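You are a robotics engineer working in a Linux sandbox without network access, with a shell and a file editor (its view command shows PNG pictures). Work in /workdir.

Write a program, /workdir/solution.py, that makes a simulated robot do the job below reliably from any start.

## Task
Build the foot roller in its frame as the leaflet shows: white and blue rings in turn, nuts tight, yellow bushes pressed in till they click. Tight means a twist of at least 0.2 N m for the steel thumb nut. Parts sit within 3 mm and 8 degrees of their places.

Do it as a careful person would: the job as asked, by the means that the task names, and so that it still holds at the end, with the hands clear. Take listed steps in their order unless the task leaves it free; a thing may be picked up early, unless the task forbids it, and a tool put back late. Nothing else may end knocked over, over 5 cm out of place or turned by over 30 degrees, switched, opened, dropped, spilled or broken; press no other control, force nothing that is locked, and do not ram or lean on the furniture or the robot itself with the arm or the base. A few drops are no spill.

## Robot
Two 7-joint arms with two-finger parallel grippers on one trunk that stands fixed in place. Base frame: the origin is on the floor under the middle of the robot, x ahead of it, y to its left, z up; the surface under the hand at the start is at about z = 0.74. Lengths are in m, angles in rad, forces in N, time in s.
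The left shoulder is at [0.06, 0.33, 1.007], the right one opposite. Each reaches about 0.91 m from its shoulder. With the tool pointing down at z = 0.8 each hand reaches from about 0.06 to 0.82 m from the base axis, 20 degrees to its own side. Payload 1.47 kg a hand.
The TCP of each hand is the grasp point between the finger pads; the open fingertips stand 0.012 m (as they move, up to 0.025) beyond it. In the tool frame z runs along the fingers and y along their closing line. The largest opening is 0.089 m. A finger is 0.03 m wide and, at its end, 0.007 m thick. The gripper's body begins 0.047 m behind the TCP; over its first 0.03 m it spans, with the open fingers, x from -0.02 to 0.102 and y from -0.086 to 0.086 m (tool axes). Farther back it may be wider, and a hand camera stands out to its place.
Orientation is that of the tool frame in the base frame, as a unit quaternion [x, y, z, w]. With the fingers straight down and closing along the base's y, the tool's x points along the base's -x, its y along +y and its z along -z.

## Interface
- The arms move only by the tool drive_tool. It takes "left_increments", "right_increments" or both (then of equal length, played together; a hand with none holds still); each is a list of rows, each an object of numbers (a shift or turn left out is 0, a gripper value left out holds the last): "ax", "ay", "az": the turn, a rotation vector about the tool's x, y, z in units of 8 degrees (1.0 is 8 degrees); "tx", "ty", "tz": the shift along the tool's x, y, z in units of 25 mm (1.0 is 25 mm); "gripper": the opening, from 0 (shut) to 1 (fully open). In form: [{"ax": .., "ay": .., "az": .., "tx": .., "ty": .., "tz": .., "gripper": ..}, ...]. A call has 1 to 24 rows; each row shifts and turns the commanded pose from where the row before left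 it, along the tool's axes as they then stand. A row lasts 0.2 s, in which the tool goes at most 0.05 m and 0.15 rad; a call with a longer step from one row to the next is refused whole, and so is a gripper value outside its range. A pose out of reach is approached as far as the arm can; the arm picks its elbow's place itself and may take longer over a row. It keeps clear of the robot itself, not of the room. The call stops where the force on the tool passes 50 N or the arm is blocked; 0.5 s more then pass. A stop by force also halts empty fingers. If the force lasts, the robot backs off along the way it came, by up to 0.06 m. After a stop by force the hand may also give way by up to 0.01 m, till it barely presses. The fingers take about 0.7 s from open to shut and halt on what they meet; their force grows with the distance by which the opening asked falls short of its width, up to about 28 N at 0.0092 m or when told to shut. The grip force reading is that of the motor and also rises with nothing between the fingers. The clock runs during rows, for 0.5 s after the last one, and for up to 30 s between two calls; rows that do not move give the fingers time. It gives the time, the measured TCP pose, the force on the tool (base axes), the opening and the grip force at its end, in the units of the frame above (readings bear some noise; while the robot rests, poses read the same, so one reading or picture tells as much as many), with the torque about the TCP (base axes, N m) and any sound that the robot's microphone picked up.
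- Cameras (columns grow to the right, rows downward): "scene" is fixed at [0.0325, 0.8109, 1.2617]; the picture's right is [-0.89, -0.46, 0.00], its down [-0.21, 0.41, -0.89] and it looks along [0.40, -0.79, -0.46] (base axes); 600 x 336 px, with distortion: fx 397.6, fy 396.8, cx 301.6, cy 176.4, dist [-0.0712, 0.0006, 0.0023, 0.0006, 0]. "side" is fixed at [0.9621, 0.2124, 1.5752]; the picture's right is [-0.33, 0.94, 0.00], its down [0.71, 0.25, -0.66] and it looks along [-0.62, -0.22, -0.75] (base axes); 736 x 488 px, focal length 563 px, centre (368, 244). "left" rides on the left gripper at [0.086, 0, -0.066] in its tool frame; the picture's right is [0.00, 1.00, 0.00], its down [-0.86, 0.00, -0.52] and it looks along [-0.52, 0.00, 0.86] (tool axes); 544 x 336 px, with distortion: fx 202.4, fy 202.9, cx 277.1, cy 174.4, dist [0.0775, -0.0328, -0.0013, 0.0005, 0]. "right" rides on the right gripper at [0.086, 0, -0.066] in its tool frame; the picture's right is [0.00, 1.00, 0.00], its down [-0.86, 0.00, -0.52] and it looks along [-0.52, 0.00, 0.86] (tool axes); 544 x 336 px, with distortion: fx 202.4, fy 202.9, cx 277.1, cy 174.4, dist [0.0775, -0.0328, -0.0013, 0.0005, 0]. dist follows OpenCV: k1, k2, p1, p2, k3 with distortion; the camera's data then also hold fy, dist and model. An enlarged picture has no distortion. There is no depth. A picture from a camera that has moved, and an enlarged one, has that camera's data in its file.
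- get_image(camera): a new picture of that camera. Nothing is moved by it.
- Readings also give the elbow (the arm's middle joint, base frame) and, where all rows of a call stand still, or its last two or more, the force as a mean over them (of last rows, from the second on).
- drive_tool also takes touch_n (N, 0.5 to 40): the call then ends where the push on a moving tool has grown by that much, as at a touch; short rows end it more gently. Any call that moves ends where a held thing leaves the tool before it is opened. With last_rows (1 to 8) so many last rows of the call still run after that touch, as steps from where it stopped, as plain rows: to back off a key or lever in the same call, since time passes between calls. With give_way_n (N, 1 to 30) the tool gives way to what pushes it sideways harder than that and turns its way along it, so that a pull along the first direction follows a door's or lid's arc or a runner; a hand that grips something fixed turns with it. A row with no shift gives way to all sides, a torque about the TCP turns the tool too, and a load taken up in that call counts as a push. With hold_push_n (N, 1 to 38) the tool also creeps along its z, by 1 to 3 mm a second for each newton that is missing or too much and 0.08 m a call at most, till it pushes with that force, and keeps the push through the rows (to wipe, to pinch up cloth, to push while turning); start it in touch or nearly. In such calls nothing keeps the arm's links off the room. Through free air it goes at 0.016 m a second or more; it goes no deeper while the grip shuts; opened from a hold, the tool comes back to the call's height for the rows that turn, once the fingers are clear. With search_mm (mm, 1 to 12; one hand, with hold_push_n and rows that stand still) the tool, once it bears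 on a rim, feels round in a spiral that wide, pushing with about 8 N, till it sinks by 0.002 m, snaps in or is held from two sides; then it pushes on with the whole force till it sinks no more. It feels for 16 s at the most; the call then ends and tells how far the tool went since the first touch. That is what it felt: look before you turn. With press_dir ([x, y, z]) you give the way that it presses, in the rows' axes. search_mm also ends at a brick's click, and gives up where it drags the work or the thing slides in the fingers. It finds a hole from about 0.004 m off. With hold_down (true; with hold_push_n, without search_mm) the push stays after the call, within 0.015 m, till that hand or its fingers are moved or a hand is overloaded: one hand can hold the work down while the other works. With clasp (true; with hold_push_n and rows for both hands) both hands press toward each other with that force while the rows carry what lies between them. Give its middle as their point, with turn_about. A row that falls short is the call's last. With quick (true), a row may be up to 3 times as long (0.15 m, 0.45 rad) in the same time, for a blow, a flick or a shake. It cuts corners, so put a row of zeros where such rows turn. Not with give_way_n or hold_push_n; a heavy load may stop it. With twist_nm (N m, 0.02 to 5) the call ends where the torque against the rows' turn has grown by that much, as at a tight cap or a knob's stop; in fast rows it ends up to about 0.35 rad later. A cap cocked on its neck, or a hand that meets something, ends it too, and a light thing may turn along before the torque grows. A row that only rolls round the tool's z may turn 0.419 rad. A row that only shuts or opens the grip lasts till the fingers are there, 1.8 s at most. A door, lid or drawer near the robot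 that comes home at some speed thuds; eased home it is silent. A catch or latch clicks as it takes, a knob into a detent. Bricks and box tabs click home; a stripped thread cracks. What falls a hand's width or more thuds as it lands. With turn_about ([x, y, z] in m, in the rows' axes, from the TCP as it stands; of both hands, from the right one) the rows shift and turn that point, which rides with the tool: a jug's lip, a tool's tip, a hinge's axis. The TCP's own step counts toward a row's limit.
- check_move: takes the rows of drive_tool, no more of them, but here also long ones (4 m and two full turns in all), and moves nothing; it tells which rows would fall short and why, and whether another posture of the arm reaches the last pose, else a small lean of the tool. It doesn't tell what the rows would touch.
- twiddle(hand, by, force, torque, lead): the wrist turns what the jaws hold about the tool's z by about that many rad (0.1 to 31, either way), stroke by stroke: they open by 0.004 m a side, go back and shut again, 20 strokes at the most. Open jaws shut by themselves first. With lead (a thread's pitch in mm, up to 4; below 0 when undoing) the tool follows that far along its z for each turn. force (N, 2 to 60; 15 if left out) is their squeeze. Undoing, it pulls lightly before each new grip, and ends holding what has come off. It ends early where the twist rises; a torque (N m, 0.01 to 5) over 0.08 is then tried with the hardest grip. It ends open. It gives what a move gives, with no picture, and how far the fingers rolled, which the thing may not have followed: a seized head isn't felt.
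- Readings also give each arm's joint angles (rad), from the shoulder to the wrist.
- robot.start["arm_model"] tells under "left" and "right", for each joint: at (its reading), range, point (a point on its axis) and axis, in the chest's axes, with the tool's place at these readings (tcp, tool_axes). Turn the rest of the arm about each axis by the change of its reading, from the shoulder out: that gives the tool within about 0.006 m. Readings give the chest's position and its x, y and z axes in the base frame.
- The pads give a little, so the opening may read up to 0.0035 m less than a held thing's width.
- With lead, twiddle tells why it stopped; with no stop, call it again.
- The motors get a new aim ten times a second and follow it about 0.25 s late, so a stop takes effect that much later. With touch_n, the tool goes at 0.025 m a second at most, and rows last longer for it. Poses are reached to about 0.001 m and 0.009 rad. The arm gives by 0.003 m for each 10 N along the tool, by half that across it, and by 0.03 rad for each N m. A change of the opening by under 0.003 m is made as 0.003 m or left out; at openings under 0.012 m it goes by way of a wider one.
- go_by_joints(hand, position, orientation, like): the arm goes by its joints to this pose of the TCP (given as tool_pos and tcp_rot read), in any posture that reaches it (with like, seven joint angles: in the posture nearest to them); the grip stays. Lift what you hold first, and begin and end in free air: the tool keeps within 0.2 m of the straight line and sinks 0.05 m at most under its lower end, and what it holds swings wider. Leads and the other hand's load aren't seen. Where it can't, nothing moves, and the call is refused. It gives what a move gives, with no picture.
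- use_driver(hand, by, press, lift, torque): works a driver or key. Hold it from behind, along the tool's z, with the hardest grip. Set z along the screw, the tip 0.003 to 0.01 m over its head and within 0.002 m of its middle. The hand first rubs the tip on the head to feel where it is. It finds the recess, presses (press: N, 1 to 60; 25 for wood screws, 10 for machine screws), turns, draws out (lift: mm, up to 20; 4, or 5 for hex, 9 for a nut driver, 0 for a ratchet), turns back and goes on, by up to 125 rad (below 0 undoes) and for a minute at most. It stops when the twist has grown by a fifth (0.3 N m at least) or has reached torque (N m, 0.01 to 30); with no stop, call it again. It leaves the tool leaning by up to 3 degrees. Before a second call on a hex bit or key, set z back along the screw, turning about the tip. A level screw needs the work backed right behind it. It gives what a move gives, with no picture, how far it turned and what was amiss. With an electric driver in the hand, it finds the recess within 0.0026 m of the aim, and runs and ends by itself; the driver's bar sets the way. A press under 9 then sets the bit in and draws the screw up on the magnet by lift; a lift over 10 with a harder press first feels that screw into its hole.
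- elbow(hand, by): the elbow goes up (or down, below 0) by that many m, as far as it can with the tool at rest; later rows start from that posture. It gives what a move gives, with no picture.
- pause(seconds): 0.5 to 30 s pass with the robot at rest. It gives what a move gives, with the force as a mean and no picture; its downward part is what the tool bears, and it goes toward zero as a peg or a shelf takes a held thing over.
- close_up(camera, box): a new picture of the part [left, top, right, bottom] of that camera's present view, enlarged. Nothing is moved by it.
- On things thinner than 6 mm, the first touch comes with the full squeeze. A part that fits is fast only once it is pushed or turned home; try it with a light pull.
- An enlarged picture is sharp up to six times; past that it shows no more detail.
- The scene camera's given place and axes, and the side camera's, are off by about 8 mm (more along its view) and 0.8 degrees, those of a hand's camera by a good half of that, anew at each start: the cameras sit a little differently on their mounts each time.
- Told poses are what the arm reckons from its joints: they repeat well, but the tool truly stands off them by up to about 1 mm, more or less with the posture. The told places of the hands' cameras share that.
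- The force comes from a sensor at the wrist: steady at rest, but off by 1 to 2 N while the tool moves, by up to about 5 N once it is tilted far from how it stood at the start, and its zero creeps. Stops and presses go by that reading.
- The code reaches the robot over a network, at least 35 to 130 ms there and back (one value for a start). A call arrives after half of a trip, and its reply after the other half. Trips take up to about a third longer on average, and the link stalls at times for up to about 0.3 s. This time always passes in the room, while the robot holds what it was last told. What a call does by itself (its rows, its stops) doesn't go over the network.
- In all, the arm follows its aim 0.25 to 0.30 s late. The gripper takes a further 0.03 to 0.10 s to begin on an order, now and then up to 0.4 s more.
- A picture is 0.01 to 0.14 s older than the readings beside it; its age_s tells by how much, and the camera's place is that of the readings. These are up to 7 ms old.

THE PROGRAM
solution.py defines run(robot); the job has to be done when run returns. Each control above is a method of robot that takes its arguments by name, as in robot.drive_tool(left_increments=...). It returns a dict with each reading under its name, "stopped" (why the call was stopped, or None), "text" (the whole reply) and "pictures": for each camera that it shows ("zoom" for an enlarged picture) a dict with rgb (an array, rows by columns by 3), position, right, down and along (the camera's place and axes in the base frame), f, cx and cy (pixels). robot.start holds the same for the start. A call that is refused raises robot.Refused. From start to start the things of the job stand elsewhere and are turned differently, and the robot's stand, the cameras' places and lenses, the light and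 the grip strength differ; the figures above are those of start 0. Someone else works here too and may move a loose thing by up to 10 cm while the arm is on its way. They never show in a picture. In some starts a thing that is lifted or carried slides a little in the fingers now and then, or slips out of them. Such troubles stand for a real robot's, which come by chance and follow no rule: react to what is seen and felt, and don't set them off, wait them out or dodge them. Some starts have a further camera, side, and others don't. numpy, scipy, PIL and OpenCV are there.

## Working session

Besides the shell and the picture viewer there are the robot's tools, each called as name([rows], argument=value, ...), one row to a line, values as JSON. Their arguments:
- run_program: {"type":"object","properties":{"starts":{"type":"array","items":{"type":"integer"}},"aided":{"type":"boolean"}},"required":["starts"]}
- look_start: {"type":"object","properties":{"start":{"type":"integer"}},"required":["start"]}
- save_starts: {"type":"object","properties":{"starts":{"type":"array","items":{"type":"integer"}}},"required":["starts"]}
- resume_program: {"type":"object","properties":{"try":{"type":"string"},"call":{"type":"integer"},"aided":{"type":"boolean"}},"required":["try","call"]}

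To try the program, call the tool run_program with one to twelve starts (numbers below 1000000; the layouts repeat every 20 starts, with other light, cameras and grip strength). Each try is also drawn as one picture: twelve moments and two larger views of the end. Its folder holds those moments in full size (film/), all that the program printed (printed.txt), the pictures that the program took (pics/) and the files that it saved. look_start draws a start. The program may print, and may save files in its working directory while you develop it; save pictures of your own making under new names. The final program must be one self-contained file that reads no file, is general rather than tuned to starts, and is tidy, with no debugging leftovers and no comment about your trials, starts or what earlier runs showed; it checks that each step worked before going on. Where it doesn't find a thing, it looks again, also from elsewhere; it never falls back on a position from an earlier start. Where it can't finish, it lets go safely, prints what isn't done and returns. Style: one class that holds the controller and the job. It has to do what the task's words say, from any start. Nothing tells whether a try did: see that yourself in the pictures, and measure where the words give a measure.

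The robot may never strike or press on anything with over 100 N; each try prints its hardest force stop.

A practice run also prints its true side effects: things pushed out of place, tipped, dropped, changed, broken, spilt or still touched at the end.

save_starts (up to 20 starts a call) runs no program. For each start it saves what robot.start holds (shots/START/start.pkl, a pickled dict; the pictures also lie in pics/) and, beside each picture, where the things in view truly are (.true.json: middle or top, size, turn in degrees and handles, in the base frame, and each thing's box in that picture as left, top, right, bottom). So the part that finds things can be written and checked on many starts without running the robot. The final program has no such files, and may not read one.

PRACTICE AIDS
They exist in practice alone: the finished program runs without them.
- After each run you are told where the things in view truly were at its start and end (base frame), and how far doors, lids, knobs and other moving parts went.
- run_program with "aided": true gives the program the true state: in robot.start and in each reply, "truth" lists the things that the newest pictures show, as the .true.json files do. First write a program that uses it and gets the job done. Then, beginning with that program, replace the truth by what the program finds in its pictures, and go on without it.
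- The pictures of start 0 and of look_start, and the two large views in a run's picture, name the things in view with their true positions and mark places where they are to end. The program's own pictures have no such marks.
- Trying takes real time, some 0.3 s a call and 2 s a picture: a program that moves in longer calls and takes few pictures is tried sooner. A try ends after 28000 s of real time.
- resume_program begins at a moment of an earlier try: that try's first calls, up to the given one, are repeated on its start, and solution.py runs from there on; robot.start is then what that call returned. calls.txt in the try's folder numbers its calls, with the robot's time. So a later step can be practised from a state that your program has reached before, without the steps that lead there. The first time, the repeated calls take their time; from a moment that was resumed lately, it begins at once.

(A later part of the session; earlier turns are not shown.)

```bash
cd /workdir && cat src/30_find.py src/40_plan.py
```

```text
    # ------------------------------------------------------------------ finding things on the bench

    def chart(self, view, level=TABLE_Z + 12 * MM):
        """Maps of the bench that tell where a picture shows each colour."""
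        spots = np.stack(np.meshgrid(MAP_X, MAP_Y, [level], indexing="ij"), -1)[:, :, 0]
        pixels = self.project(view, spots).astype(np.float32)
        sight = unit(spots - view.camera[:3, 3])
        seen = ((sight @ view.camera[:3, 2] > 0.55) & (sight[..., 2] < -0.5)
                & np.all((pixels > 1) & (pixels < np.array(view.rgb.shape[1::-1]) - 2), -1))
        cover = np.zeros(view.rgb.shape[:2], np.uint8)
        for part in [part for part in self.fitted if self.frame[2, 3] + part.pose[2, 3] > level]:
            box = [(*corner, z) for corner in rectangle(*part.kind.half) for z in (0, -part.kind.height)]
            corners = self.project(view, carry(self.frame @ part.pose, box)).clip(-9999, 9999)
            cv2.fillConvexPoly(cover, cv2.convexHull(corners.astype(np.int32)), 1)
        seen &= cv2.remap(cover, pixels, None, cv2.INTER_NEAREST) == 0
        smooth = cv2.GaussianBlur(view.rgb.astype(np.float32), (0, 0), 0.6) + 4
        colour = cv2.remap(smooth, pixels, None, cv2.INTER_LINEAR)
        red, green, blue = colour.transpose(2, 0, 1)
        mat = seen & (green > 1.3 * red) & (green > 1.03 * blue)
        light = colour.mean(2) / (np.median(colour.mean(2)[mat]) if mat.any() else 100)
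        ring = seen & (blue > 1.25 * green) & (blue > 1.7 * red)
        yellow = seen & (red > 2.1 * blue) & (green > 1.7 * blue) & (red > 0.9 * green)
        tan = seen & ~yellow & (red > 1.3 * blue) & (red > 0.95 * green) & (light > 1)
        grey = seen & ~(mat | ring | yellow | tan)
        return SimpleNamespace(view=view, seen=seen, mat=mat, blue=ring, yellow=yellow, tan=tan,
                               shiny=grey * np.clip(1.5 * light - 0.9, 0, 1),
                               white=grey & (light > 1.35), steel=grey & (light > 0.75), dark=grey & (light < 1.1))

    @staticmethod
    def share_in(mask, outer, inner=0.0):
        """For each cell, the share of a mask in a ring about it."""
        steps = np.arange(-int(outer / CELL), int(outer / CELL) + 1) * CELL
        radii = np.hypot(*np.meshgrid(steps, steps))
        kernel = ((radii <= outer) & (radii >= inner)).astype(np.float32)
        return cv2.filter2D(mask.astype(np.float32), -1, kernel / kernel.sum())

    @staticmethod
    def cell(points):
        """The map's rows and columns of points."""
        cells = np.round((np.asarray(points)[..., :2] - (MAP_X[0], MAP_Y[0])) / CELL).astype(int)
        return cells[..., 0].clip(0, len(MAP_X) - 1), cells[..., 1].clip(0, len(MAP_Y) - 1)

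    def best_block(self, chart, mask, half, yaws, likely):
        """The best of the likely places for a rectangle of one colour on the mat, with its score."""
        cells = np.argwhere(likely)
        middles = cells[::len(cells) // 1500 + 1] * CELL + (MAP_X[0], MAP_Y[0])
        grid = np.stack(np.meshgrid(*(np.arange(2 * MM - h, h, 5 * MM) for h in half + 15 * MM)), -1).reshape(-1, 2)
        beyond = np.max(np.abs(grid) - half, 1)
        best = (0.0, np.eye(4))
        for yaw in yaws if len(cells) else ():
            spots = middles[:, None] + grid @ upright((0, 0, 0), yaw)[:2, :2].T
            scores = mask[self.cell(spots[:, beyond < 0])].mean(1) * chart.mat[self.cell(spots[:, beyond > 4 * MM])].mean(1)
            if scores.max() > best[0]:
                best = (scores.max(), upright((*middles[scores.argmax()], TABLE_Z), yaw))
        return best

    def spot_parts(self, chart):
        """The loose parts that a chart shows."""
        label = (self.share_in(chart.white, 6 * MM) > 0.3) & (self.share_in(chart.dark, 22 * MM, 14 * MM) > 0.5)
        score, place = self.best_block(chart, chart.dark, PLATE.half, np.arange(0, 180, 5) * DEG, label)
        things = [SimpleNamespace(kind=PLATE, pose=shifted(place, PLATE.height * UP), score=score)] if score > 0.55 else []
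        for kind, mask, hole, body in ((WHITE, chart.white, 8, 19), (BLUE, chart.blue, 8, 17),
                                       (BUSH, chart.yellow, 5, 11), (NUT, chart.steel, 4, 11)):
            margin = kind.half[0] + 11 * MM, kind.half[0] + 4 * MM
            scores = self.share_in(mask, body * MM, hole * MM) - self.share_in(mask, *margin)
            scores = cv2.GaussianBlur(scores, (0, 0), 1) * (self.share_in(chart.mat, *margin) > 0.35)
            for row, col in np.argwhere((scores > 0.76) & (scores == maximum_filter(scores, 15))):
                place = upright((MAP_X[row], MAP_Y[col], TABLE_Z + kind.height))
                things.append(SimpleNamespace(kind=kind, pose=place, score=scores[row, col]))
        return things

    def on_fixture(self, point):
        """Whether a point lies over the jig or the shafts' stand."""
        return any(place is not None and np.all(np.abs(carry(np.linalg.inv(place), point)[:2]) < half + 6 * MM)
                   for place, half in ((self.frame, JIG_HALF), (self.stand, STAND_HALF)))

    def look_round(self):
        """Takes a wide picture and brings the list of loose parts up to date."""
        chart = self.chart(self.wide())
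        self.mat |= chart.mat
        bare = self.share_in(chart.mat, 12 * MM) > 0.75
        self.things = [thing for thing in self.things if not bare[self.cell(thing.pose[:3, 3])]]
        for new in self.spot_parts(chart):
            if not self.on_fixture(new.pose[:3, 3]):
                same = [old for old in self.things if distance(old.pose, new.pose) < 22 * MM]
                if all(new.score > old.score - 0.1 for old in same):
                    self.things = [old for old in self.things if distance(old.pose, new.pose) >= 22 * MM] + [new]
        return chart

    def look_from_over(self, point, height=TRAVEL_Z, lean=0.3, turn=0.0):
        """Puts the camera over a point, as nearly as the arm allows, and looks round."""
        self.untwist()
        bearing = self.bearing(self.hand, point)
        out = max(np.hypot(*(point - self.shoulder(self.hand))[:2]) - 0.06, 0.3)
        spot = self.shoulder(self.hand)[:2] + polygon(out, bearing)
        self.travel(self.drawn_in(hand_pose((*spot, height), bearing + np.pi + turn, lean)), gap=FULL_GAP)
        return self.look_round()

    def find_frame(self):
        """Finds the frame roughly: a dark block with white marks in its middle."""
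        for x, y in ((0.45, -0.1), (0.45, 0.08), (0.55, -0.2), (0.35, -0.3)):
            self.travel(hand_pose((x, y, 1.05), np.pi, 0.45), gap=FULL_GAP)
            chart = self.chart(self.wide())
            likely = (self.share_in(chart.white, 40 * MM) > 0.09) & (self.share_in(chart.dark, 40 * MM) > 0.4)
            score, place = self.best_block(chart, chart.seen & ~chart.mat, JIG_HALF, np.arange(-30, 31, 5) * DEG, likely)
            if score > 0.8:
                return shifted(place, FRAME_Z * UP)
        raise RuntimeError("the frame was not found")

    def calibrate(self, guess):
        """Measures the frame's pose and the camera's seat on the hand from views of the frame."""
        side, sets = SIDE[self.hand], []
        near_yaw = side * self.bearing(self.hand, guess[:3, 3]) + 0.55
        for x, y, z, yaw, lean in ((-0.02, 0, 0.94, np.pi, 0.4), (0.03, -0.07, 0.95, np.pi, 0),
                                   (-0.05, 0, 1.03, np.pi, 0), (-0.07, 0.1, 0.95, np.pi, 0),
                                   (0, 0, 0.93, 4.1, 0), (-0.02, 0, 0.95, 2.1, -0.3),
                                   (0, 0, 0.93, 1.05, 0), (0, 0, 0.93, near_yaw, 0)):
            self.move(self.drawn_in(hand_pose((guess[0, 3] + x, guess[1, 3] + side * y, z), side * yaw, lean)), rest=3)
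            slack = (12 * MM, 12 * MM, 0, 0, 0, 0) if sets else (18 * MM, 18 * MM, 0, 0, 0, 5 * DEG)
            seen = self.sight(frame_outline, guess, slack, (0, 0, 6 * MM, 0.03, 0.03, 0.03), 1.2 * MM)
            if seen.share > 0.6:
                guess = guess if sets else upright((*seen.pose[:2, 3], guess[2, 3]), yaw_of(seen.pose))
                sets += seen.sets
        if len(sets) < 6:
            raise RuntimeError(f"the {self.hand} camera did not see the frame well enough")

        def solution(values):
            return pose(values[:3], values[3:6]), upright(guess[:3, 3] + values[6:9], yaw_of(guess) + values[9])

        def misfits(values):
            error, frame = solution(values)
            return np.concatenate([self.misfit(matches, frame, matches.view.told @ error) for matches in sets])

        values = solve(misfits, np.zeros(10), 0.15, 12)
        self.mount_error[self.hand], self.frames[self.hand] = solution(values)

    def survey(self, spots, turn=0.0):
        """Looks over the working hand's side of the bench, from spots given from the frame."""
        for x, y in spots:
            chart = self.look_from_over(self.frame[:3, 3] + (x, SIDE[self.hand] * y, 0), 1.05, 0.45, turn)
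            score, place = self.best_block(chart, chart.tan, np.array([18, 55]) * MM, np.arange(-90, 90, 5) * DEG,
                                           self.share_in(chart.tan, 14 * MM) > 0.7)
            if score > self.stand_score:
                self.stand_score, self.stand = score, place

    # ------------------------------------------------------------------ planning grips

    def depth_in_clutter(self):
        """For each cell, how far it lies inside the leaflet, the bins or unseen ground behind the jig."""
        free = cv2.morphologyEx(self.mat.astype(np.uint8), cv2.MORPH_CLOSE, np.ones((33, 33), np.uint8))
        return distance_transform_edt((free == 0) & (MAP_X[:, None] > self.frame[0, 3] + 0.1)) * CELL

    def obstacles(self, without=None):
        """Points in everything that the gripper must not touch."""
        frame, floor = self.frame, self.frame[2, 3]
        points = [column(frame @ pose((x, side * y, 0)), half, floor + top) for x, y, *half, top in RELIEF for side in (-1, 1)]
        if self.stand is not None:
            points.append(column(self.stand, STAND_HALF, TABLE_Z + STAND_TOP))
        points += [column(frame @ part.pose, part.kind.half, floor + part.pose[2, 3]) for part in self.fitted]
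        points += [column(thing.pose, thing.kind.half, thing.pose[2, 3]) for thing in self.things if thing is not without]
        depth = self.depth_in_clutter()[::3, ::3]
        rows, cols = np.nonzero((depth > 0) & (depth < 0.08))
        return np.vstack(points + [np.column_stack([MAP_X[3 * rows], MAP_Y[3 * cols], TABLE_Z + depth[rows, cols] / 0.3])])

    @staticmethod
    def room(target, gap, points, load=None):
        """How far the gripper at a pose, and a part that it carries, stay from the points."""
        local, boxes = carry(np.linalg.inv(target), points), gripper_boxes(gap)
        if load:
            corners = carry(load.pose, [(*xy, z) for xy in rectangle(*load.kind.half) for z in (0, -load.kind.height)])
            boxes = np.vstack([boxes, np.column_stack([corners.min(0), corners.max(0)]).ravel()])
        local[:, 1] = np.abs(local[:, 1])
        local = local[(local[:, 1] < 0.12) & (np.abs(local[:, 0]) < 0.13), None]
        outside = np.maximum(boxes[:, ::2] - local, local - boxes[:, 1::2])
        return np.min(np.linalg.norm(outside.clip(0), axis=2) + outside.max(2).clip(None, 0), initial=0.03)

    def way_is_free(self, target, points):
        """Whether the hand can carry its part straight to a pose."""
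        rooms = (self.room(place, self.held.kind.width, points, self.held) for place in [self.aim] + self.path([target], 0.15))
        least = min(next(rooms) - MM, 10 * MM)
        return self.reaches(self.hand, target) and all(room > least for room in rooms)

    @staticmethod
    def grip_pose(kind, lean=0.0):
        """The tool's pose in the frame of the part that it grips."""
        hold = kind.hold + max(15 * MM * abs(np.sin(lean)) - 2 * MM, 0)
        return hand_pose((0, 0, hold - kind.height), 0, lean) @ pose((-10 * MM * np.sin(lean), 0, -fingertip(kind.width)))

    def seat_turn(self, hand, kind, seat):
        """The seat, turned so that the jaws can close across the frame, or None if the hand cannot serve it."""
        options = []
        for turn in np.arange(0, 2 * np.pi - 0.01, kind.period):
            place = seat @ upright((0, 0, 0), turn)
            target = place @ self.grip_pose(kind)
            askew = abs(wrap(yaw_of(place) - yaw_of(self.frame) - np.pi / 2, np.pi))
            if self.reaches(hand, target):
                options.append((4 * askew + abs(self.wrist_angle(hand, target)), len(options), place))
        return min(options)[2] if options else None

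    def plan_grip(self, thing, seat):
        """Chooses the hand, the side of the part and the lean with which there is room to take it."""
        kind, points, options = thing.kind, self.obstacles(thing), []
        serves = {hand: self.seat_turn(hand, kind, seat) is not None for hand in SIDE}
        for lean in (0, 0.15, -0.15, 0.3, -0.3, 0.45, 0.6):
            for turn in np.arange(0, 2 * np.pi - 0.01, kind.period):
                place = thing.pose @ upright((0, 0, 0), turn)
                target = place @ self.grip_pose(kind, lean)
                hands = [hand for hand in SIDE if self.reaches(hand, target)]
                room = self.room(target, kind.width + SPARE_GAP, points) if hands else 0
                for hand in hands:
                    cost = (-min(room, 12 * MM) / (4 * MM) + 10 * (room < 3 * MM) + 3 * (lean != 0 or not serves[hand])
                            + 2 * abs(lean) + 0.5 * (hand != self.hand) + 0.3 * abs(self.wrist_angle(hand, target) + 0.5)
                            + 4 * (kind is SHAFT) * abs(wrap(yaw_of(place) - yaw_of(self.stand) - np.pi / 2, np.pi))
                            + 10 * max(-SIDE[hand] * (place[1, 3] - self.frame[1, 3]), 0))
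                    options.append(SimpleNamespace(cost=cost, room=room, hand=hand, place=place, lean=lean,
                                                   direct=lean == 0 and serves[hand]))
            if any(option.direct and option.room > 6 * MM for option in options):
                break
        best = min(options, key=lambda option: option.cost, default=None)
        if best is None or best.room < -3 * MM:
            raise RuntimeError(f"there is no room or reach to grip the {kind.name}")
        return best

    def bare_spots(self, points):
        """Spots on the bare mat where the held part could lie, and the room that it would have there."""
        kind = self.held.kind
        taken = cv2.morphologyEx(self.mat.astype(np.uint8), cv2.MORPH_CLOSE, np.ones((9, 9), np.uint8)) == 0
        taken[self.cell(points)] = True
        clear = distance_transform_edt(~taken)[::8, ::8] * CELL - kind.half.mean()
        rows, cols = np.nonzero(clear > 10 * MM)
        heights = np.full(len(rows), self.frame[2, 3] - FRAME_Z + kind.height)
        return np.column_stack([MAP_X[8 * rows], MAP_Y[8 * cols], heights]), clear[rows, cols]

    def free_place(self, hand):
        """A pose on the bare mat for the held part, from which a hand can take it with upright fingers."""
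        kind, points, now = self.held.kind, self.obstacles(), self.tool() @ self.held.pose
        spots, clear = self.bare_spots(points)
        for spot in spots[np.argsort(np.linalg.norm(spots - now[:3, 3], axis=1) - 8 * np.minimum(clear, 0.05))]:
            if self.reaches(hand, hand_pose(spot, self.bearing(hand, spot) + np.pi)):
                for turn in (0, 1, -1, 2, -2, 3):
                    place = upright(spot, yaw_of(now) + turn)
                    target = place @ np.linalg.inv(self.held.pose)
                    if (self.reaches(self.hand, target)
                            and self.room(shifted(target, 5 * MM * UP), kind.width + SPARE_GAP, points, self.held) > 10 * MM):
                        return place
        raise RuntimeError(f"there is no free place for the {kind.name}")
```

```bash
cd /workdir && cat src/50_handle.py src/55_rescue.py
```

```text
    # ------------------------------------------------------------------ taking and putting down

    def forget(self, thing):
        self.things = [other for other in self.things if other is not thing]

    def search_bench(self, turn):
        for hand in sorted(SIDE, key=lambda hand: hand != self.hand):
            self.use(hand)
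            self.survey(SURVEY + ((0.15, 0.25), (-0.15, 0.2)), turn)

    def locate(self, kind, near):
        """Finds a loose part of this kind, the nearest to a pose first, and measures it from close by."""
        for turn in (None, 0.0, 0.9, -0.9):
            if turn is not None:
                self.search_bench(turn)
            false, clutter = [], self.depth_in_clutter()

            def nearest(place):
                return min((thing for thing in self.things
                            if thing.kind is kind and not clutter[self.cell(thing.pose[:3, 3])]
                            and all(distance(thing.pose, other) > 20 * MM for other in false)),
                           key=lambda thing: distance(thing.pose, place), default=None)

            while (known := nearest(near)) is not None:
                self.use_near(known.pose[:3, 3])
                self.look_from_over(known.pose[:3, 3])
                thing = nearest(known.pose)
                if thing is None or distance(thing.pose, known.pose) > 40 * MM:
                    continue
                spin = {PLATE.name: 8 * DEG, BUSH.name: 0}.get(kind.name, kind.period / 2)
                seen = self.sight(kind.outline, thing.pose, (8 * MM, 8 * MM, 0, 0, 0, spin), (0, 0, 1.5 * MM, 0, 0, 0))
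                if seen.share > 0.5:
                    thing.pose, thing.score = seen.pose, 2.0
                    return thing
                false.append(thing.pose)
                self.forget(thing)
        self.astray = SimpleNamespace(pose=near, others=[thing for thing in self.things if thing.kind is not kind])
        raise RuntimeError(f"no {kind.name} lies flat on the bench")

    def close_on(self, kind, place, lean=0.0):
        """Looks once more from just above a part and grips it."""
        grip = self.grip_pose(kind, lean)
        self.travel(shifted(place @ grip, (kind.height - kind.hold + 22 * MM) * UP), kind.width + SPARE_GAP, rest=2)
        spin = 0 if kind in (BUSH, SHAFT) else 3 * DEG
        seen = self.sight(kind.outline, place, (4 * MM, 4 * MM, 0, 0, 0, spin), (0, 0, 1.5 * MM, 0, 0, 0))
        if seen.share < 0.45:
            raise RuntimeError(f"the {kind.name} is no longer where it was")
        target = shifted(seen.pose @ grip, (place[2, 3] - seen.pose[2, 3]) * UP)
        self.move(shifted(target, (kind.height - kind.hold + 6 * MM) * UP), rest=0)
        if self.feel(target, 6):
            raise RuntimeError(f"the fingers met something at the {kind.name}")
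        self.grip(0)
        if abs(self.reading("finger_gap") - kind.width) > 4 * MM:
            raise RuntimeError(f"the fingers did not close on the {kind.name}")
        self.held, self.astray = SimpleNamespace(kind=kind, pose=np.linalg.inv(grip)), None

    def take(self, thing, plan):
        self.use(plan.hand)
        self.close_on(thing.kind, plan.place, plan.lean)
        self.forget(thing)
        self.move(shifted(self.aim, 35 * MM * UP), speed=0.08)

    def check_held(self):
        """Measures how the part lies in the fingers now: as it was, slid along them, or slid and tipped."""
        kind = self.held.kind
        if abs(self.reading("finger_gap") - kind.width) > 6 * MM:
            self.lose_hold()
        spin, slide = (0 if kind in (BUSH, SHAFT) else 0.05), (45 if kind is SHAFT else 14) * MM
        roll = 0.06 if kind is WHITE else 0.01
        view = self.zoom(kind.outline, self.tool() @ self.held.pose, 9 * MM)
        best = None
        for slack, tip in (((2 * MM, MM, 2 * MM, 0, 0, 0), 0.01), ((3 * MM, MM, slide, 0, 0, 0), 0.02),
                           ((10 * MM, MM, slide, 0, 0.2, 0), 0.05)):
            seen = self.fit([view], kind.outline, view.tool @ self.held.pose, slack, (0, 0, 0, roll, tip, spin), MM)
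            if best is None or seen.share > best.share + 0.05:
                best = seen
            if best.share > 0.68:
                break
        if best.share < 0.5:
            raise RuntimeError(f"the {kind.name} does not lie in the fingers as it should")
        self.held.pose = np.linalg.inv(view.tool) @ best.pose

    def let_go(self, lift=0.06, height=TRAVEL_Z):
        """Opens the fingers a little and lifts the hand off the part."""
        self.grip(self.held.kind.width + SPARE_GAP)
        self.note_release()
        self.move(self.raised(shifted(self.tool(), lift * UP), height), rest=2)

    def bring(self, target):
        """Carries the part low over the bench as near to a high pose as there is bare mat, then up and over."""
        points = self.obstacles()
        spots, clear = self.bare_spots(points)
        to_go = np.hypot(*(spots - target[:3, 3])[:, :2].T)
        costs = to_go + 0.2 * np.linalg.norm(spots - self.aim[:3, 3], axis=1) - 1.5 * np.minimum(clear, 0.03)
        for spot in [spots[index] for index in np.argsort(costs) if to_go[index] < distance(self.aim, target)][:60]:
            low = shifted(target, np.array([*spot[:2], self.aim[2, 3]]) - target[:3, 3])
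            if self.held.kind is not SHAFT and self.way_is_free(low, points):
                self.move(low, rest=0)
                break
        self.travel(target, rest=2)

    def put_down(self, hand):
        """Puts the part on the mat, where a hand can take it."""
        kind, place = self.held.kind, self.free_place(hand)
        target = place @ np.linalg.inv(self.held.pose)
        over = shifted(target, 35 * MM * UP)
        if self.way_is_free(over, self.obstacles()):
            self.move(over)
        else:
            self.travel(over)
        self.feel(shifted(target, -3 * MM * UP), 3)
        self.let_go()
        self.things.append(SimpleNamespace(kind=kind, pose=place, score=0.8))
        return place

    def fetch(self, kind, place):
        """Gets a part into a hand that can bring it to its place in the frame, by way of the mat if need be."""
        near, seat = self.frame, self.frame @ place
        if kind is SHAFT:
            self.use("left" if place[1, 3] > 0 else "right")
        for _ in range(3):
            thing = self.locate_shaft(seat) if kind is SHAFT else self.locate(kind, near)
            plan = self.plan_grip(thing, seat)
            self.take(thing, plan)
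            if plan.direct:
                return
            near = self.put_down(max(SIDE, key=lambda hand: (self.seat_turn(hand, kind, seat) is not None, hand == self.hand)))
        raise RuntimeError(f"the {kind.name} could not be gripped upright")

    def locate_shaft(self, seat):
        """Measures the shaft in the stand that is nearest to a seat."""
        for thing in sorted((thing for thing in self.things if thing.kind is SHAFT), key=lambda thing: distance(thing.pose, seat)):
            self.travel(self.drawn_in(hand_pose((*thing.pose[:2, 3], TRAVEL_Z), SIDE[self.hand] * np.pi / 2)), FULL_GAP, rest=2)
            seen = self.sight(shaft_outline, thing.pose, (20 * MM, 20 * MM, 0, 0, 0, 0), (0, 0, MM, 0, 0, 0))
            if seen.share > 0.5:
                thing.pose = seen.pose
                return thing
        raise RuntimeError("no shaft was found")

    # ------------------------------------------------------------------ fallen parts

    def circle_round(self, point):
        """Takes the camera to four sides of a point, on the arm nearer to it; yields a wide view from each."""
        self.use_near(point)
        rise = max(TRAVEL_Z - point[2], 0.13)
        for way in polygon(0.5 * (rise + 0.1), np.arange(4) * np.pi / 2):
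            spot = point + (*way, 0)
            spot[0] = min(spot[0], max(point[0], self.frame[0, 3] + 0.12))
            yield self.look_from_over(spot, point[2] + rise, 0.45).view

    def suspects(self, kind, views, known, near):
        """Spots where the views show a kind's colour that no known thing accounts for, the likeliest first."""
        cells = np.stack(np.meshgrid(MAP_X, MAP_Y, indexing="ij"), -1)
        on_bench = cv2.morphologyEx(self.mat.astype(np.uint8), cv2.MORPH_CLOSE, np.ones((51, 51), np.uint8)) > 0
        for thing in known:
            on_bench &= np.linalg.norm(cells - thing.pose[:2, 3], axis=2) > thing.kind.half[1] + 8 * MM
        on_frame = np.all(np.abs((cells - self.frame[:2, 3]) @ self.frame[:2, :2]) < PLATE.half[::-1] + 5 * MM, 2)
        found = []
        for level, area in ((TABLE_Z + 12 * MM, on_bench), (self.frame[2, 3] + PLATE_TOP + 10 * MM, on_frame)):
            charts = [self.chart(view, level) for view in views]
            votes = sum(self.share_in(getattr(chart, kind.colour), 11 * MM) for chart in charts)
            scores = cv2.GaussianBlur(votes / np.maximum(sum(chart.seen for chart in charts), 2), (0, 0), 2) * area
            for row, col in np.argwhere((scores > 0.25) & (scores == maximum_filter(scores, 15))):
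                found.append((distance(pose((*cells[row, col], 0)), near) - scores[row, col], *cells[row, col], level))
        return [np.array(spot) for _, *spot in sorted(found)]

    def examine(self, kind, spot):
        """Measures from four sides how a part lies near a spot; gives the pose of its waist, or None."""
        place = pose(spot + 3 * MM * UP)
        views = [self.zoom(kind.solid, place, 25 * MM) for _ in self.circle_round(spot)]
        place = self.search(views, kind.solid, place, (15 * MM, 15 * MM, 12 * MM, np.pi, np.pi, 0), 3 * MM)
        seen = self.fit(views, kind.solid, place, (3 * MM, 3 * MM, 3 * MM, 0.2, 0.2, 0), step=1.2 * MM, fine=MM)
        if seen.share < 0.38:
            return None
        return seen.pose @ pose(turn=(np.pi * (kind in RINGS and seen.pose[2, 2] < 0), 0, 0))

    def find_fallen(self, kind, near, known):
        """Looks for a part that is not among the known things: round where it fell, then over the whole bench."""
        tried = []
        for centre in (near[:3, 3], *(self.frame[:3, 3] + (0, y, 0) for y in (0.25, -0.25, 0))):
            views = list(self.circle_round(np.array([*centre[:2], TABLE_Z])))
            for spot in self.suspects(kind, views, known, near)[:5]:
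                if all(np.linalg.norm(spot - other) > 15 * MM for other in tried):
                    tried.append(spot)
                    if (waist := self.examine(kind, spot)) is not None:
                        return waist
        self.astray = None
        raise RuntimeError(f"the fallen {kind.name} was not found")

    def plan_righting(self, kind, waist):
        """Chooses a grip on a part in any pose, and the lean with which the hand can then stand it up."""
        axis, middle, radius = waist[:3, 2], waist[:3, 3], kind.half[1]
        floor = upright((*middle[:2], 0))
        points = np.vstack([self.obstacles(), column(floor, (0.1, 0.11), self.frame[2, 3] - FRAME_Z)])
        options = []
        for yaw in np.arctan2(axis[1], axis[0]) + np.arange(24) * 15 * DEG:
            askew = abs(axis[:2] @ polygon(1, yaw + np.pi / 2))
            for lean, aside, bite in product((-0.5, -0.3, 0, 0.3, 0.6, 0.9), (-9, 0, 9), (-2, 1, 4, 7)) if askew < 0.3 else ():
                offset = pose((aside * MM, 0, bite * MM - fingertip(kind.width)))
                target = hand_pose(middle, yaw, lean) @ offset
                turn = np.arctan2(axis @ target[:3, 0], -axis @ target[:3, 2])
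                if kind in RINGS:
                    turn = wrap(turn - 0.3, np.pi) + 0.3
                cover = bite * MM + 0.8 * kind.waist * abs(np.cos(turn))
                if cover > 3 * MM and self.reaches(self.hand, target):
                    room = self.room(target, 2 * radius + SPARE_GAP, points)
                    grip = hand_pose((0, 0, 0), 0, np.clip(turn, -0.5, 1.0)) @ offset
                    corners = carry(grip, [(x, 0, fingertip(kind.width)) for x in (-15 * MM, 15 * MM)])
                    fall = max(kind.waist - kind.height - corners[:, 2].min(), 0)
                    cost = (4 * min(abs(turn - np.clip(turn, -0.5, 1.0)), 2.2) + askew + 0.3 * abs(lean) + fall / (10 * MM)
                            - min(room, 5 * MM) / (3 * MM) - min(cover, 7 * MM) / (3 * MM))
                    if room > 1.5 * MM:
                        options.append(SimpleNamespace(cost=cost, target=target, grip=shifted(grip, (fall - kind.waist) * UP)))
        return min(options, key=lambda option: option.cost, default=None)

    def rescue(self, kind):
        """Finds the part that has gone astray and sees to it that it lies flat on the mat."""
        for _ in range(5):
            waist = self.find_fallen(kind, self.astray.pose, self.astray.others)
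            self.things = [thing for thing in self.things if distance(thing.pose, waist) > kind.half[1]]
            top = waist @ pose(kind.waist * UP)
            if tilt_of(top) < 8 * DEG and top[2, 3] < self.frame[2, 3] - FRAME_Z + kind.height + 3 * MM:
                self.things.append(SimpleNamespace(kind=kind, pose=upright(top[:3, 3]), score=2.0))
                self.astray = None
                return
            self.stand_up(kind, waist)
        raise RuntimeError(f"the {kind.name} does not stay upright")

    def stand_up(self, kind, waist):
        """Takes a fallen part and puts it on the mat as nearly upright as one grip allows."""
        plan = self.plan_righting(kind, waist)
        if plan is None:
            self.use(OTHER[self.hand])
            plan = self.plan_righting(kind, waist)
        if plan is None:
            raise RuntimeError(f"there is no room to grip the fallen {kind.name}")
        self.travel(shifted(plan.target, 50 * MM * UP), 2 * kind.half[1] + SPARE_GAP)
        if self.feel(plan.target, 5):
            self.move(shifted(self.tool(), 2 * MM * UP))
        self.grip(0)
        if abs(self.reading("finger_gap") - kind.width) > 7 * MM:
            raise RuntimeError(f"the fingers did not close on the fallen {kind.name}")
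        self.held, self.astray = SimpleNamespace(kind=kind, pose=np.linalg.inv(plan.grip)), None
        self.move(shifted(self.aim, 35 * MM * UP), speed=0.08)
        self.put_down(self.hand)
```

```bash
cd /workdir && cat src/60_job.py; cat dev/mk.sh; cat dev/tail.py; cat dev/x3.py
```

```text
    # ------------------------------------------------------------------ putting parts in

    def height_over(self, seat):
        """How far the held part stands over its seat."""
        return (self.tool() @ self.held.pose)[2, 3] - seat[2, 3]

    def tool_for(self, seat, height=0.0):
        """The tool's pose that holds the part at a height over its seat."""
        return shifted(seat, height * UP) @ np.linalg.inv(self.held.pose)

    def entry(self, kind, seat):
        """The height over its seat at which a part stands just clear of what it goes onto."""
        if kind is SHAFT:
            return 60 * MM
        return self.frame[2, 3] + STUD_TOP + 5 * MM + kind.height - seat[2, 3]

    def line_up(self, seat):
        """Brings the held part over its seat, allowing for how it lies in the fingers."""
        height = self.entry(self.held.kind, seat)
        self.bring(self.tool_for(seat, height))
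        for _ in range(3):
            self.check_held()
            miss = np.linalg.inv(self.aim) @ self.tool_for(seat, height)
            self.move(self.tool_for(seat, height), rest=2)
            if np.linalg.norm(miss[:3, 3]) < 4 * MM and np.linalg.norm(turn_of(miss)) < 2 * DEG:
                return

    def lower(self, seat, spare):
        """Lowers the held part to within spare of its seat; on a rim it feels for the way in."""
        self.feel(self.tool_for(seat, -3 * MM), 10)
        if self.height_over(seat) > spare:
            self.play([self.aim] * 2, hold_push_n=10, search_mm=4)
        if self.height_over(seat) > spare:
            raise RuntimeError(f"the {self.held.kind.name} did not go in")

    def set_down(self, seat):
        self.lower(seat, 4 * MM)
        self.let_go()

    def thread_ring(self, seat):
        """Takes a ring down over the shaft's hexagon, turning it if it catches, as far as the palm allows."""
        kind = self.held.kind
        for turn in (0, 12, -12, 24, -24):
            turned = seat @ upright((0, 0, 0), turn * DEG)
            if turn:
                self.move(self.tool_for(turned, self.height_over(seat) + 5 * MM))
            self.feel(self.raised(self.tool_for(turned, -2 * MM), self.frame[2, 3] + STUD_TOP + 4 * MM - PALM), 6)
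            if seat[2, 3] + self.height_over(seat) - kind.height < self.frame[2, 3] + HEX_TOP - 8 * MM:
                return self.let_go()
        raise RuntimeError(f"the {kind.name} did not go onto the shaft")

    def screw_nut(self, seat):
        """Runs a nut down its stud till the twist at the wrist tells that it is tight."""
        self.lower(seat, 9 * MM)
        for _ in range(5):
            self.state = self.robot.twiddle(hand=self.hand, by=31, force=15, torque=NUT_TWIST, lead=NUT_PITCH / MM)
            self.aim, stopped = self.tool(), self.state["stopped"] or ""
            if stopped or self.height_over(seat) < -2.5 * MM:
                break
        self.let_go()
        told = re.search(r"([\d.]+) N m", stopped)
        twist = NUT_TWIST if "torque asked" in stopped else float(told[1]) if told else 0.0
        if twist < LEAST_TWIST:
            raise RuntimeError(f"the thumb nut did not come tight: {stopped or 'it turns freely'}")

    def press_bush(self, seat):
        """Sets a bush into the plate, then presses on its flange with the fingertips till it clicks."""
        self.lower(seat, 7 * MM)
        self.let_go(20 * MM, 0)
        on_flange = seat @ hand_pose((0, 0, fingertip(PRESS_GAP)), 0)
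        self.move(shifted(on_flange, 14 * MM * UP), gap=PRESS_GAP, speed=0.05, rest=3)
        self.feel(on_flange, 4)
        self.play([self.aim] * 10, hold_push_n=PRESS_FORCE)
        self.move(shifted(on_flange, 70 * MM * UP), gap=BUSH.width + SPARE_GAP, rest=2)
        if self.clicks <= sum(part.kind is BUSH for part in self.fitted):
            raise RuntimeError("the yellow bush did not click")

    def seat(self, part):
        return self.seat_turn(self.hand, part.kind, self.frame @ part.pose)

    def on_spindle(self, part):
        """The pose of a part that is seen on its seat or caught above it, or None."""
        kind = part.kind
        if self.seat(part) is None:
            self.use(OTHER[self.hand])
        seat = self.seat(part)
        over = self.raised(shifted(seat @ self.grip_pose(kind), 60 * MM * UP))
        if distance(over, self.aim) > 5 * MM or not -15 * MM < self.aim[2, 3] - over[2, 3] < 30 * MM:
            self.travel(over, kind.width + SPARE_GAP, rest=2)
        if kind is SHAFT:
            foot = shifted(seat, -COLLAR_FOOT * UP)
            seen = self.sight(standing_shaft_outline, foot, (MM, MM, MM, 0.04, 0.04, 0), step=0.5 * MM)
            return seat if seen.share > 0.55 else None
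        spin = 0 if kind is BUSH else 2 * DEG if kind is PLATE else kind.period / 2
        caught = (self.entry(kind, seat) - 5 * MM) / 2
        for height, slack in ((0, 2 * MM), (caught, caught)):
            seen = self.sight(kind.outline, shifted(seat, height * UP), (2 * MM, 2 * MM, slack, 0, 0, spin),
                              (0, 0, 0, 0.01, 0.01, 0), MM)
            if seen.share > (0.38 if kind in RINGS else 0.5):
                return seen.pose
        return None

    def sits(self, found, part):
        return found is not None and abs(found[2, 3] - (self.frame @ part.pose)[2, 3]) < 3 * MM

    def add(self, part):
        """Fetches a part and puts it in; after a mishap it looks how things stand and goes on from there."""
        kind = part.kind
        put_in = {WHITE.name: self.thread_ring, BLUE.name: self.thread_ring, NUT.name: self.screw_nut,
                  BUSH.name: self.press_bush}.get(kind.name, self.set_down)
        for attempt in range(7):
            try:
                if attempt:
                    self.back_off()
                found = self.on_spindle(part) if self.astray else None
                if found is None:
                    if self.astray:
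                        self.rescue(kind)
                    if self.held is None:
                        self.fetch(kind, part.pose)
                    self.line_up(self.seat(part))
                elif kind in (NUT, BUSH) or not self.sits(found, part):
                    self.close_on(kind, found)
                if self.held is not None:
                    put_in(self.seat(part))
                    found = self.on_spindle(part)
                if self.sits(found, part):
                    self.astray = None
                    return self.fitted.append(part)
                print(f"the {kind.name} is not on its seat yet")
            except RuntimeError as trouble:
                print(trouble)
        raise ValueError("gave up")

    def back_off(self):
        """Lifts the hand clear after a mishap; an empty one opens and looks round."""
        self.aim = self.tool()
        if self.held:
            self.move(shifted(self.aim, 40 * MM * UP))
        else:
            self.move(self.raised(self.aim))
            self.travel(self.aim, FULL_GAP)
            self.look_round()

    # ------------------------------------------------------------------ the job

    def prepare(self):
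        self.hand = "left"
        self.aim = self.tool()
        self.use("right")
        guess = self.find_frame()
        for hand in ("right", "left"):
            self.use(hand)
            self.calibrate(guess)
            guess = self.frame
            self.survey(SURVEY)
        for end in (-1, 1):
            place = self.stand @ upright((0, end * STAND_PITCH, STORED_SHAFT_TOP), np.pi / 2)
            self.things.append(SimpleNamespace(kind=SHAFT, pose=place, score=2.0))

    def build(self):
        if not self.frames:
            self.prepare()
        for part in leaflet()[len(self.fitted):]:
            self.add(part)
        self.park()


def run(robot):
    FootRoller(robot).build()
#!/bin/bash
# mk.sh [final | resume RUNPREFIX CALL [extra.py] | with extra.py]
cd /workdir; if [ "$1" = final ]; then cat src/*.py > solution.py; else cat src/*.py dev/tail.py > solution.py; fi
if [ "$1" = resume ]; then echo "_STATE, _FIRST = '$(base64 -w0 $(ls -d runs/$2*|head -1)/state$(printf %03d $3).z)', $3" >> solution.py; [ -n "$4" ] && cat $4 >> solution.py; fi
if [ "$1" = with ]; then cat $2 >> solution.py; fi
python3 -m py_compile solution.py && wc -l solution.py


# ---- development logging (not part of the final program)
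import pickle as _pk, traceback as _tb, os as _os
_LOG = open("log.txt", "w", buffering=1); _N = [0]
def _L(*a): print(*a, file=_LOG)
def _six(m): return np.round(np.r_[m[:3, 3] * 1000, turn_of(m) / DEG], 1).tolist()
def _extra(st):
    return " | ".join(x for x in st["text"].split("\n") if x.strip() and not x.startswith(("left_", "right_", "chest", "time", "left joints", "right joints")))
class _Spy:
    def __init__(s, r): s._r = r; s.start = r.start; s.Refused = r.Refused; s.n = 0; s.job = None; s.truth = None
    def __getattr__(s, name):
        def call(**k):
            st = getattr(s._r, name)(**k); s.n += 1
            if name == "get_image" and st.get("truth"): s.truth = st["truth"]
            if name not in ("get_image", "close_up", "check_move"):
                h = s.job.hand; ex = _extra(st)
                opts = {a: b for a, b in k.items() if "incr" not in a}
                rows = k.get(h + "_increments", [])
                _L(f"  #{s.n} {name[:5]} {h[0]} t{st['time']:.0f} r{len(rows)} {opts or ''} p{np.round(np.array(st[h + '_tool_pos']) * 1000, 1).tolist()} F{np.round(st[h + '_ft_force'], 1).tolist()} M{np.round(st[h + '_moment'], 2).tolist()} g{st[h + '_finger_gap'] * 1000:.1f} q{np.round(st[h + '_joint angles'], 1).tolist()} {ex}")
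            return st
        return call
def _wrap(name, after=None):
    f = getattr(FootRoller, name)
    def g(self, *a, **k):
        if after is None: _L(name.upper(), [getattr(x, "name", x) for x in a if not isinstance(x, np.ndarray)], "call", self.robot.n)
        try: r = f(self, *a, **k)
        except RuntimeError as e:
            raise
        if after: after(self, r, *a, **k)
        return r
    setattr(FootRoller, name, g)
def _pack(view):
    v = dict(vars(view)); v["rgb"] = cv2.imencode(".jpg", view.rgb, [cv2.IMWRITE_JPEG_QUALITY, 97])[1]; return v
def _fit(self, r, views, outline, guess, *a, **k):
    _N[0] += 1
    v = _pack(views[0]); oname = outline.__name__ if outline.__name__ != "outline" else [n for n, x in _KINDS.items() if x.solid is outline][0] + "_outline"
    import sys; who = [sys._getframe(i).f_code.co_name for i in (2, 3, 4)]; who = [w for w in who if w not in ("sight", "g", "<genexpr>", "<listcomp>")][0]
    _pk.dump(dict(view=v, views=[_pack(x) for x in views[1:]], truth=getattr(self.robot, "truth", None), outline=oname, guess=guess, args=a, kw=k, pose=r.pose, share=r.share, who=who), open(f"fit{_N[0]:03d}.pkl", "wb"))
    _L(f" fit{_N[0]} {who} {oname[:-8].replace(" ", "_")} {r.share:.2f} d{_six(np.linalg.inv(guess) @ r.pose)} at{np.round(r.pose[:3, 3] * 1000, 1).tolist()}" + (f" tilt{tilt_of(r.pose) / DEG:.0f} {[round(float(m.share), 2) for m in r.sets]} {_near(self, r.pose)}" if len(views) > 1 else ""))
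def _near(job, p):
    t = [x for x in getattr(job.robot, "truth", None) or [] if np.linalg.norm(np.array(x["centre"]) - p[:3, 3]) < 0.03]
    return [(x["name"][:6], x["centre"], x["tilt"]) for x in t]
def _susp(self, r, kind, views, known, near):
    _N[0] += 1
    _pk.dump(dict(views=[_pack(v) for v in views], kind=kind.name, known=[(t.kind.name, t.pose) for t in known], near=near, hand=self.hand, state=_dump(self), truth=getattr(self.robot, "truth", None)), open(f"sus{_N[0]:03d}.pkl", "wb"))
    _L(f" suspects{_N[0]}", [np.round(x * 1000).astype(int).tolist() for x in r[:6]], "near", np.round(near[:2, 3] * 1000).tolist())
_wrap("suspects", _susp)
_wrap("plan_righting", lambda self, r, *a: _L(" righting", self.hand, r and (round(r.cost, 2), _six(r.target)[:3], f"yaw{yaw_of(r.target) / DEG:.0f} lean{np.arcsin(r.target[2, 0]):.2f} put{np.arcsin(r.grip[2, 0]):.2f}")))
_wrap("fit", _fit)
_wrap("plan_grip", lambda self, r, *a: _L(f" plan {r.hand} yaw{yaw_of(r.place) / DEG:.0f} lean{r.lean} room{r.room * 1000:.0f} direct {r.direct}"))
_wrap("calibrate", lambda self, r, *a: _L(" cal", self.hand, _six(self.mount_error[self.hand]), _six(self.frame)))
_wrap("look_round", lambda self, r: _L(" things", " ".join(f"{t.kind.name[:2]}{t.score * 100:.0f}({t.pose[0, 3] * 1000:.0f},{t.pose[1, 3] * 1000:.0f})" for t in self.things)))
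for _n in [n for n in vars(FootRoller) if n in ("put_down", "search_bench", "rescue", "stand_up")]:
    _wrap(_n, (lambda *a, **k: None) if _n in ("set_shaft", "thread_ring", "lay_plate", "screw_nut", "press_bush", "fetch", "line_up") else None)
import zlib as _z, base64 as _b64, io as _io
_KINDS = {k.name: k for k in (SHAFT, WHITE, BLUE, PLATE, NUT, BUSH)}
class _P(_pk.Pickler):
    def persistent_id(s, o):
        if isinstance(o, SimpleNamespace) and getattr(o, "name", None) in _KINDS and _KINDS[o.name] is o: return o.name
class _U(_pk.Unpickler):
    def persistent_load(s, n): return _KINDS[n]
def _dump(job):
    d = {k: v for k, v in vars(job).items() if k not in ("robot", "state")}
    d["lens"] = {h: dict(p, rgb=np.zeros_like(p["rgb"])) for h, p in job.lens.items()}
    b = _io.BytesIO(); _P(b).dump(d); return _z.compress(b.getvalue())
def _save(job): open(f"state{job.robot.n:03d}.z", "wb").write(_dump(job))
_add = FootRoller.add
def _add2(self, part):
    _save(self); _L("ADD", len(self.fitted), part.kind.name, round(part.pose[1, 3] * 1000), "call", self.robot.n); return _add(self, part)
FootRoller.add = _add2
_rec = FootRoller.back_off
def _rec2(self, *a):
    _save(self); return _rec(self, *a)
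FootRoller.back_off = _rec2
_print = print
def print(*a, **k):
    if "file" in k: return _print(*a, **k)
    _print("TROUBLE", *a, file=_LOG); _print(*a)
_STATE, _FIRST, _PRE = None, 0, None
def run(robot):
    spy = _Spy(robot)
    if _STATE:
        job = FootRoller.__new__(FootRoller); job.astray = None; vars(job).update(_U(_io.BytesIO(_z.decompress(_b64.b64decode(_STATE)))).load())
        job.robot, job.state, spy.n = spy, robot.start, _FIRST
    else: job = FootRoller(spy)
    spy.job = job
    try:
        if _PRE: _PRE(job)
        job.build()
    except Exception: _print(_tb.format_exc()[-200:]); _L(_tb.format_exc())
    _print("fitted", len(job.fitted), "calls", spy.n)
_ODDS = {"shaft": 0, "white ring": 0.3, "blue ring": 0.4, "top plate": 0, "thumb nut": 0.65, "yellow bush": 0.65}
def _PRE(job):
    rng = np.random.default_rng(int(job.robot.start["pictures"]["left"]["rgb"].sum()) % 100000 + len(job.fitted))
    real, count = job.robot._r, {}
    class Dropper:
        start, Refused = real.start, real.Refused
        def __getattr__(s, n): return getattr(real, n)
        def drive_tool(s, **k):
            import sys
            names = [sys._getframe(i).f_code.co_name for i in range(1, 7)]
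            rows = k.get(job.hand + "_increments")
            step = len(job.fitted)
            if job.held and "bring" in names and "travel" in names and len(rows) > 7 and count.get(step, 0) < 2 and rng.random() < _ODDS[job.held.kind.name]:
                count[step] = count.get(step, 0) + 1
                at = int(rng.uniform(0.3, 0.85) * len(rows))
                rows[at]["gripper"] = (job.held.kind.width + 0.014) / FULL_GAP
                k[job.hand + "_increments"] = rows[:at + 4]
                st = dict(real.drive_tool(**k)); st["stopped"] = "injected: the held thing left the tool"
                return st
            return real.drive_tool(**k)
    job.robot._r = Dropper()
```

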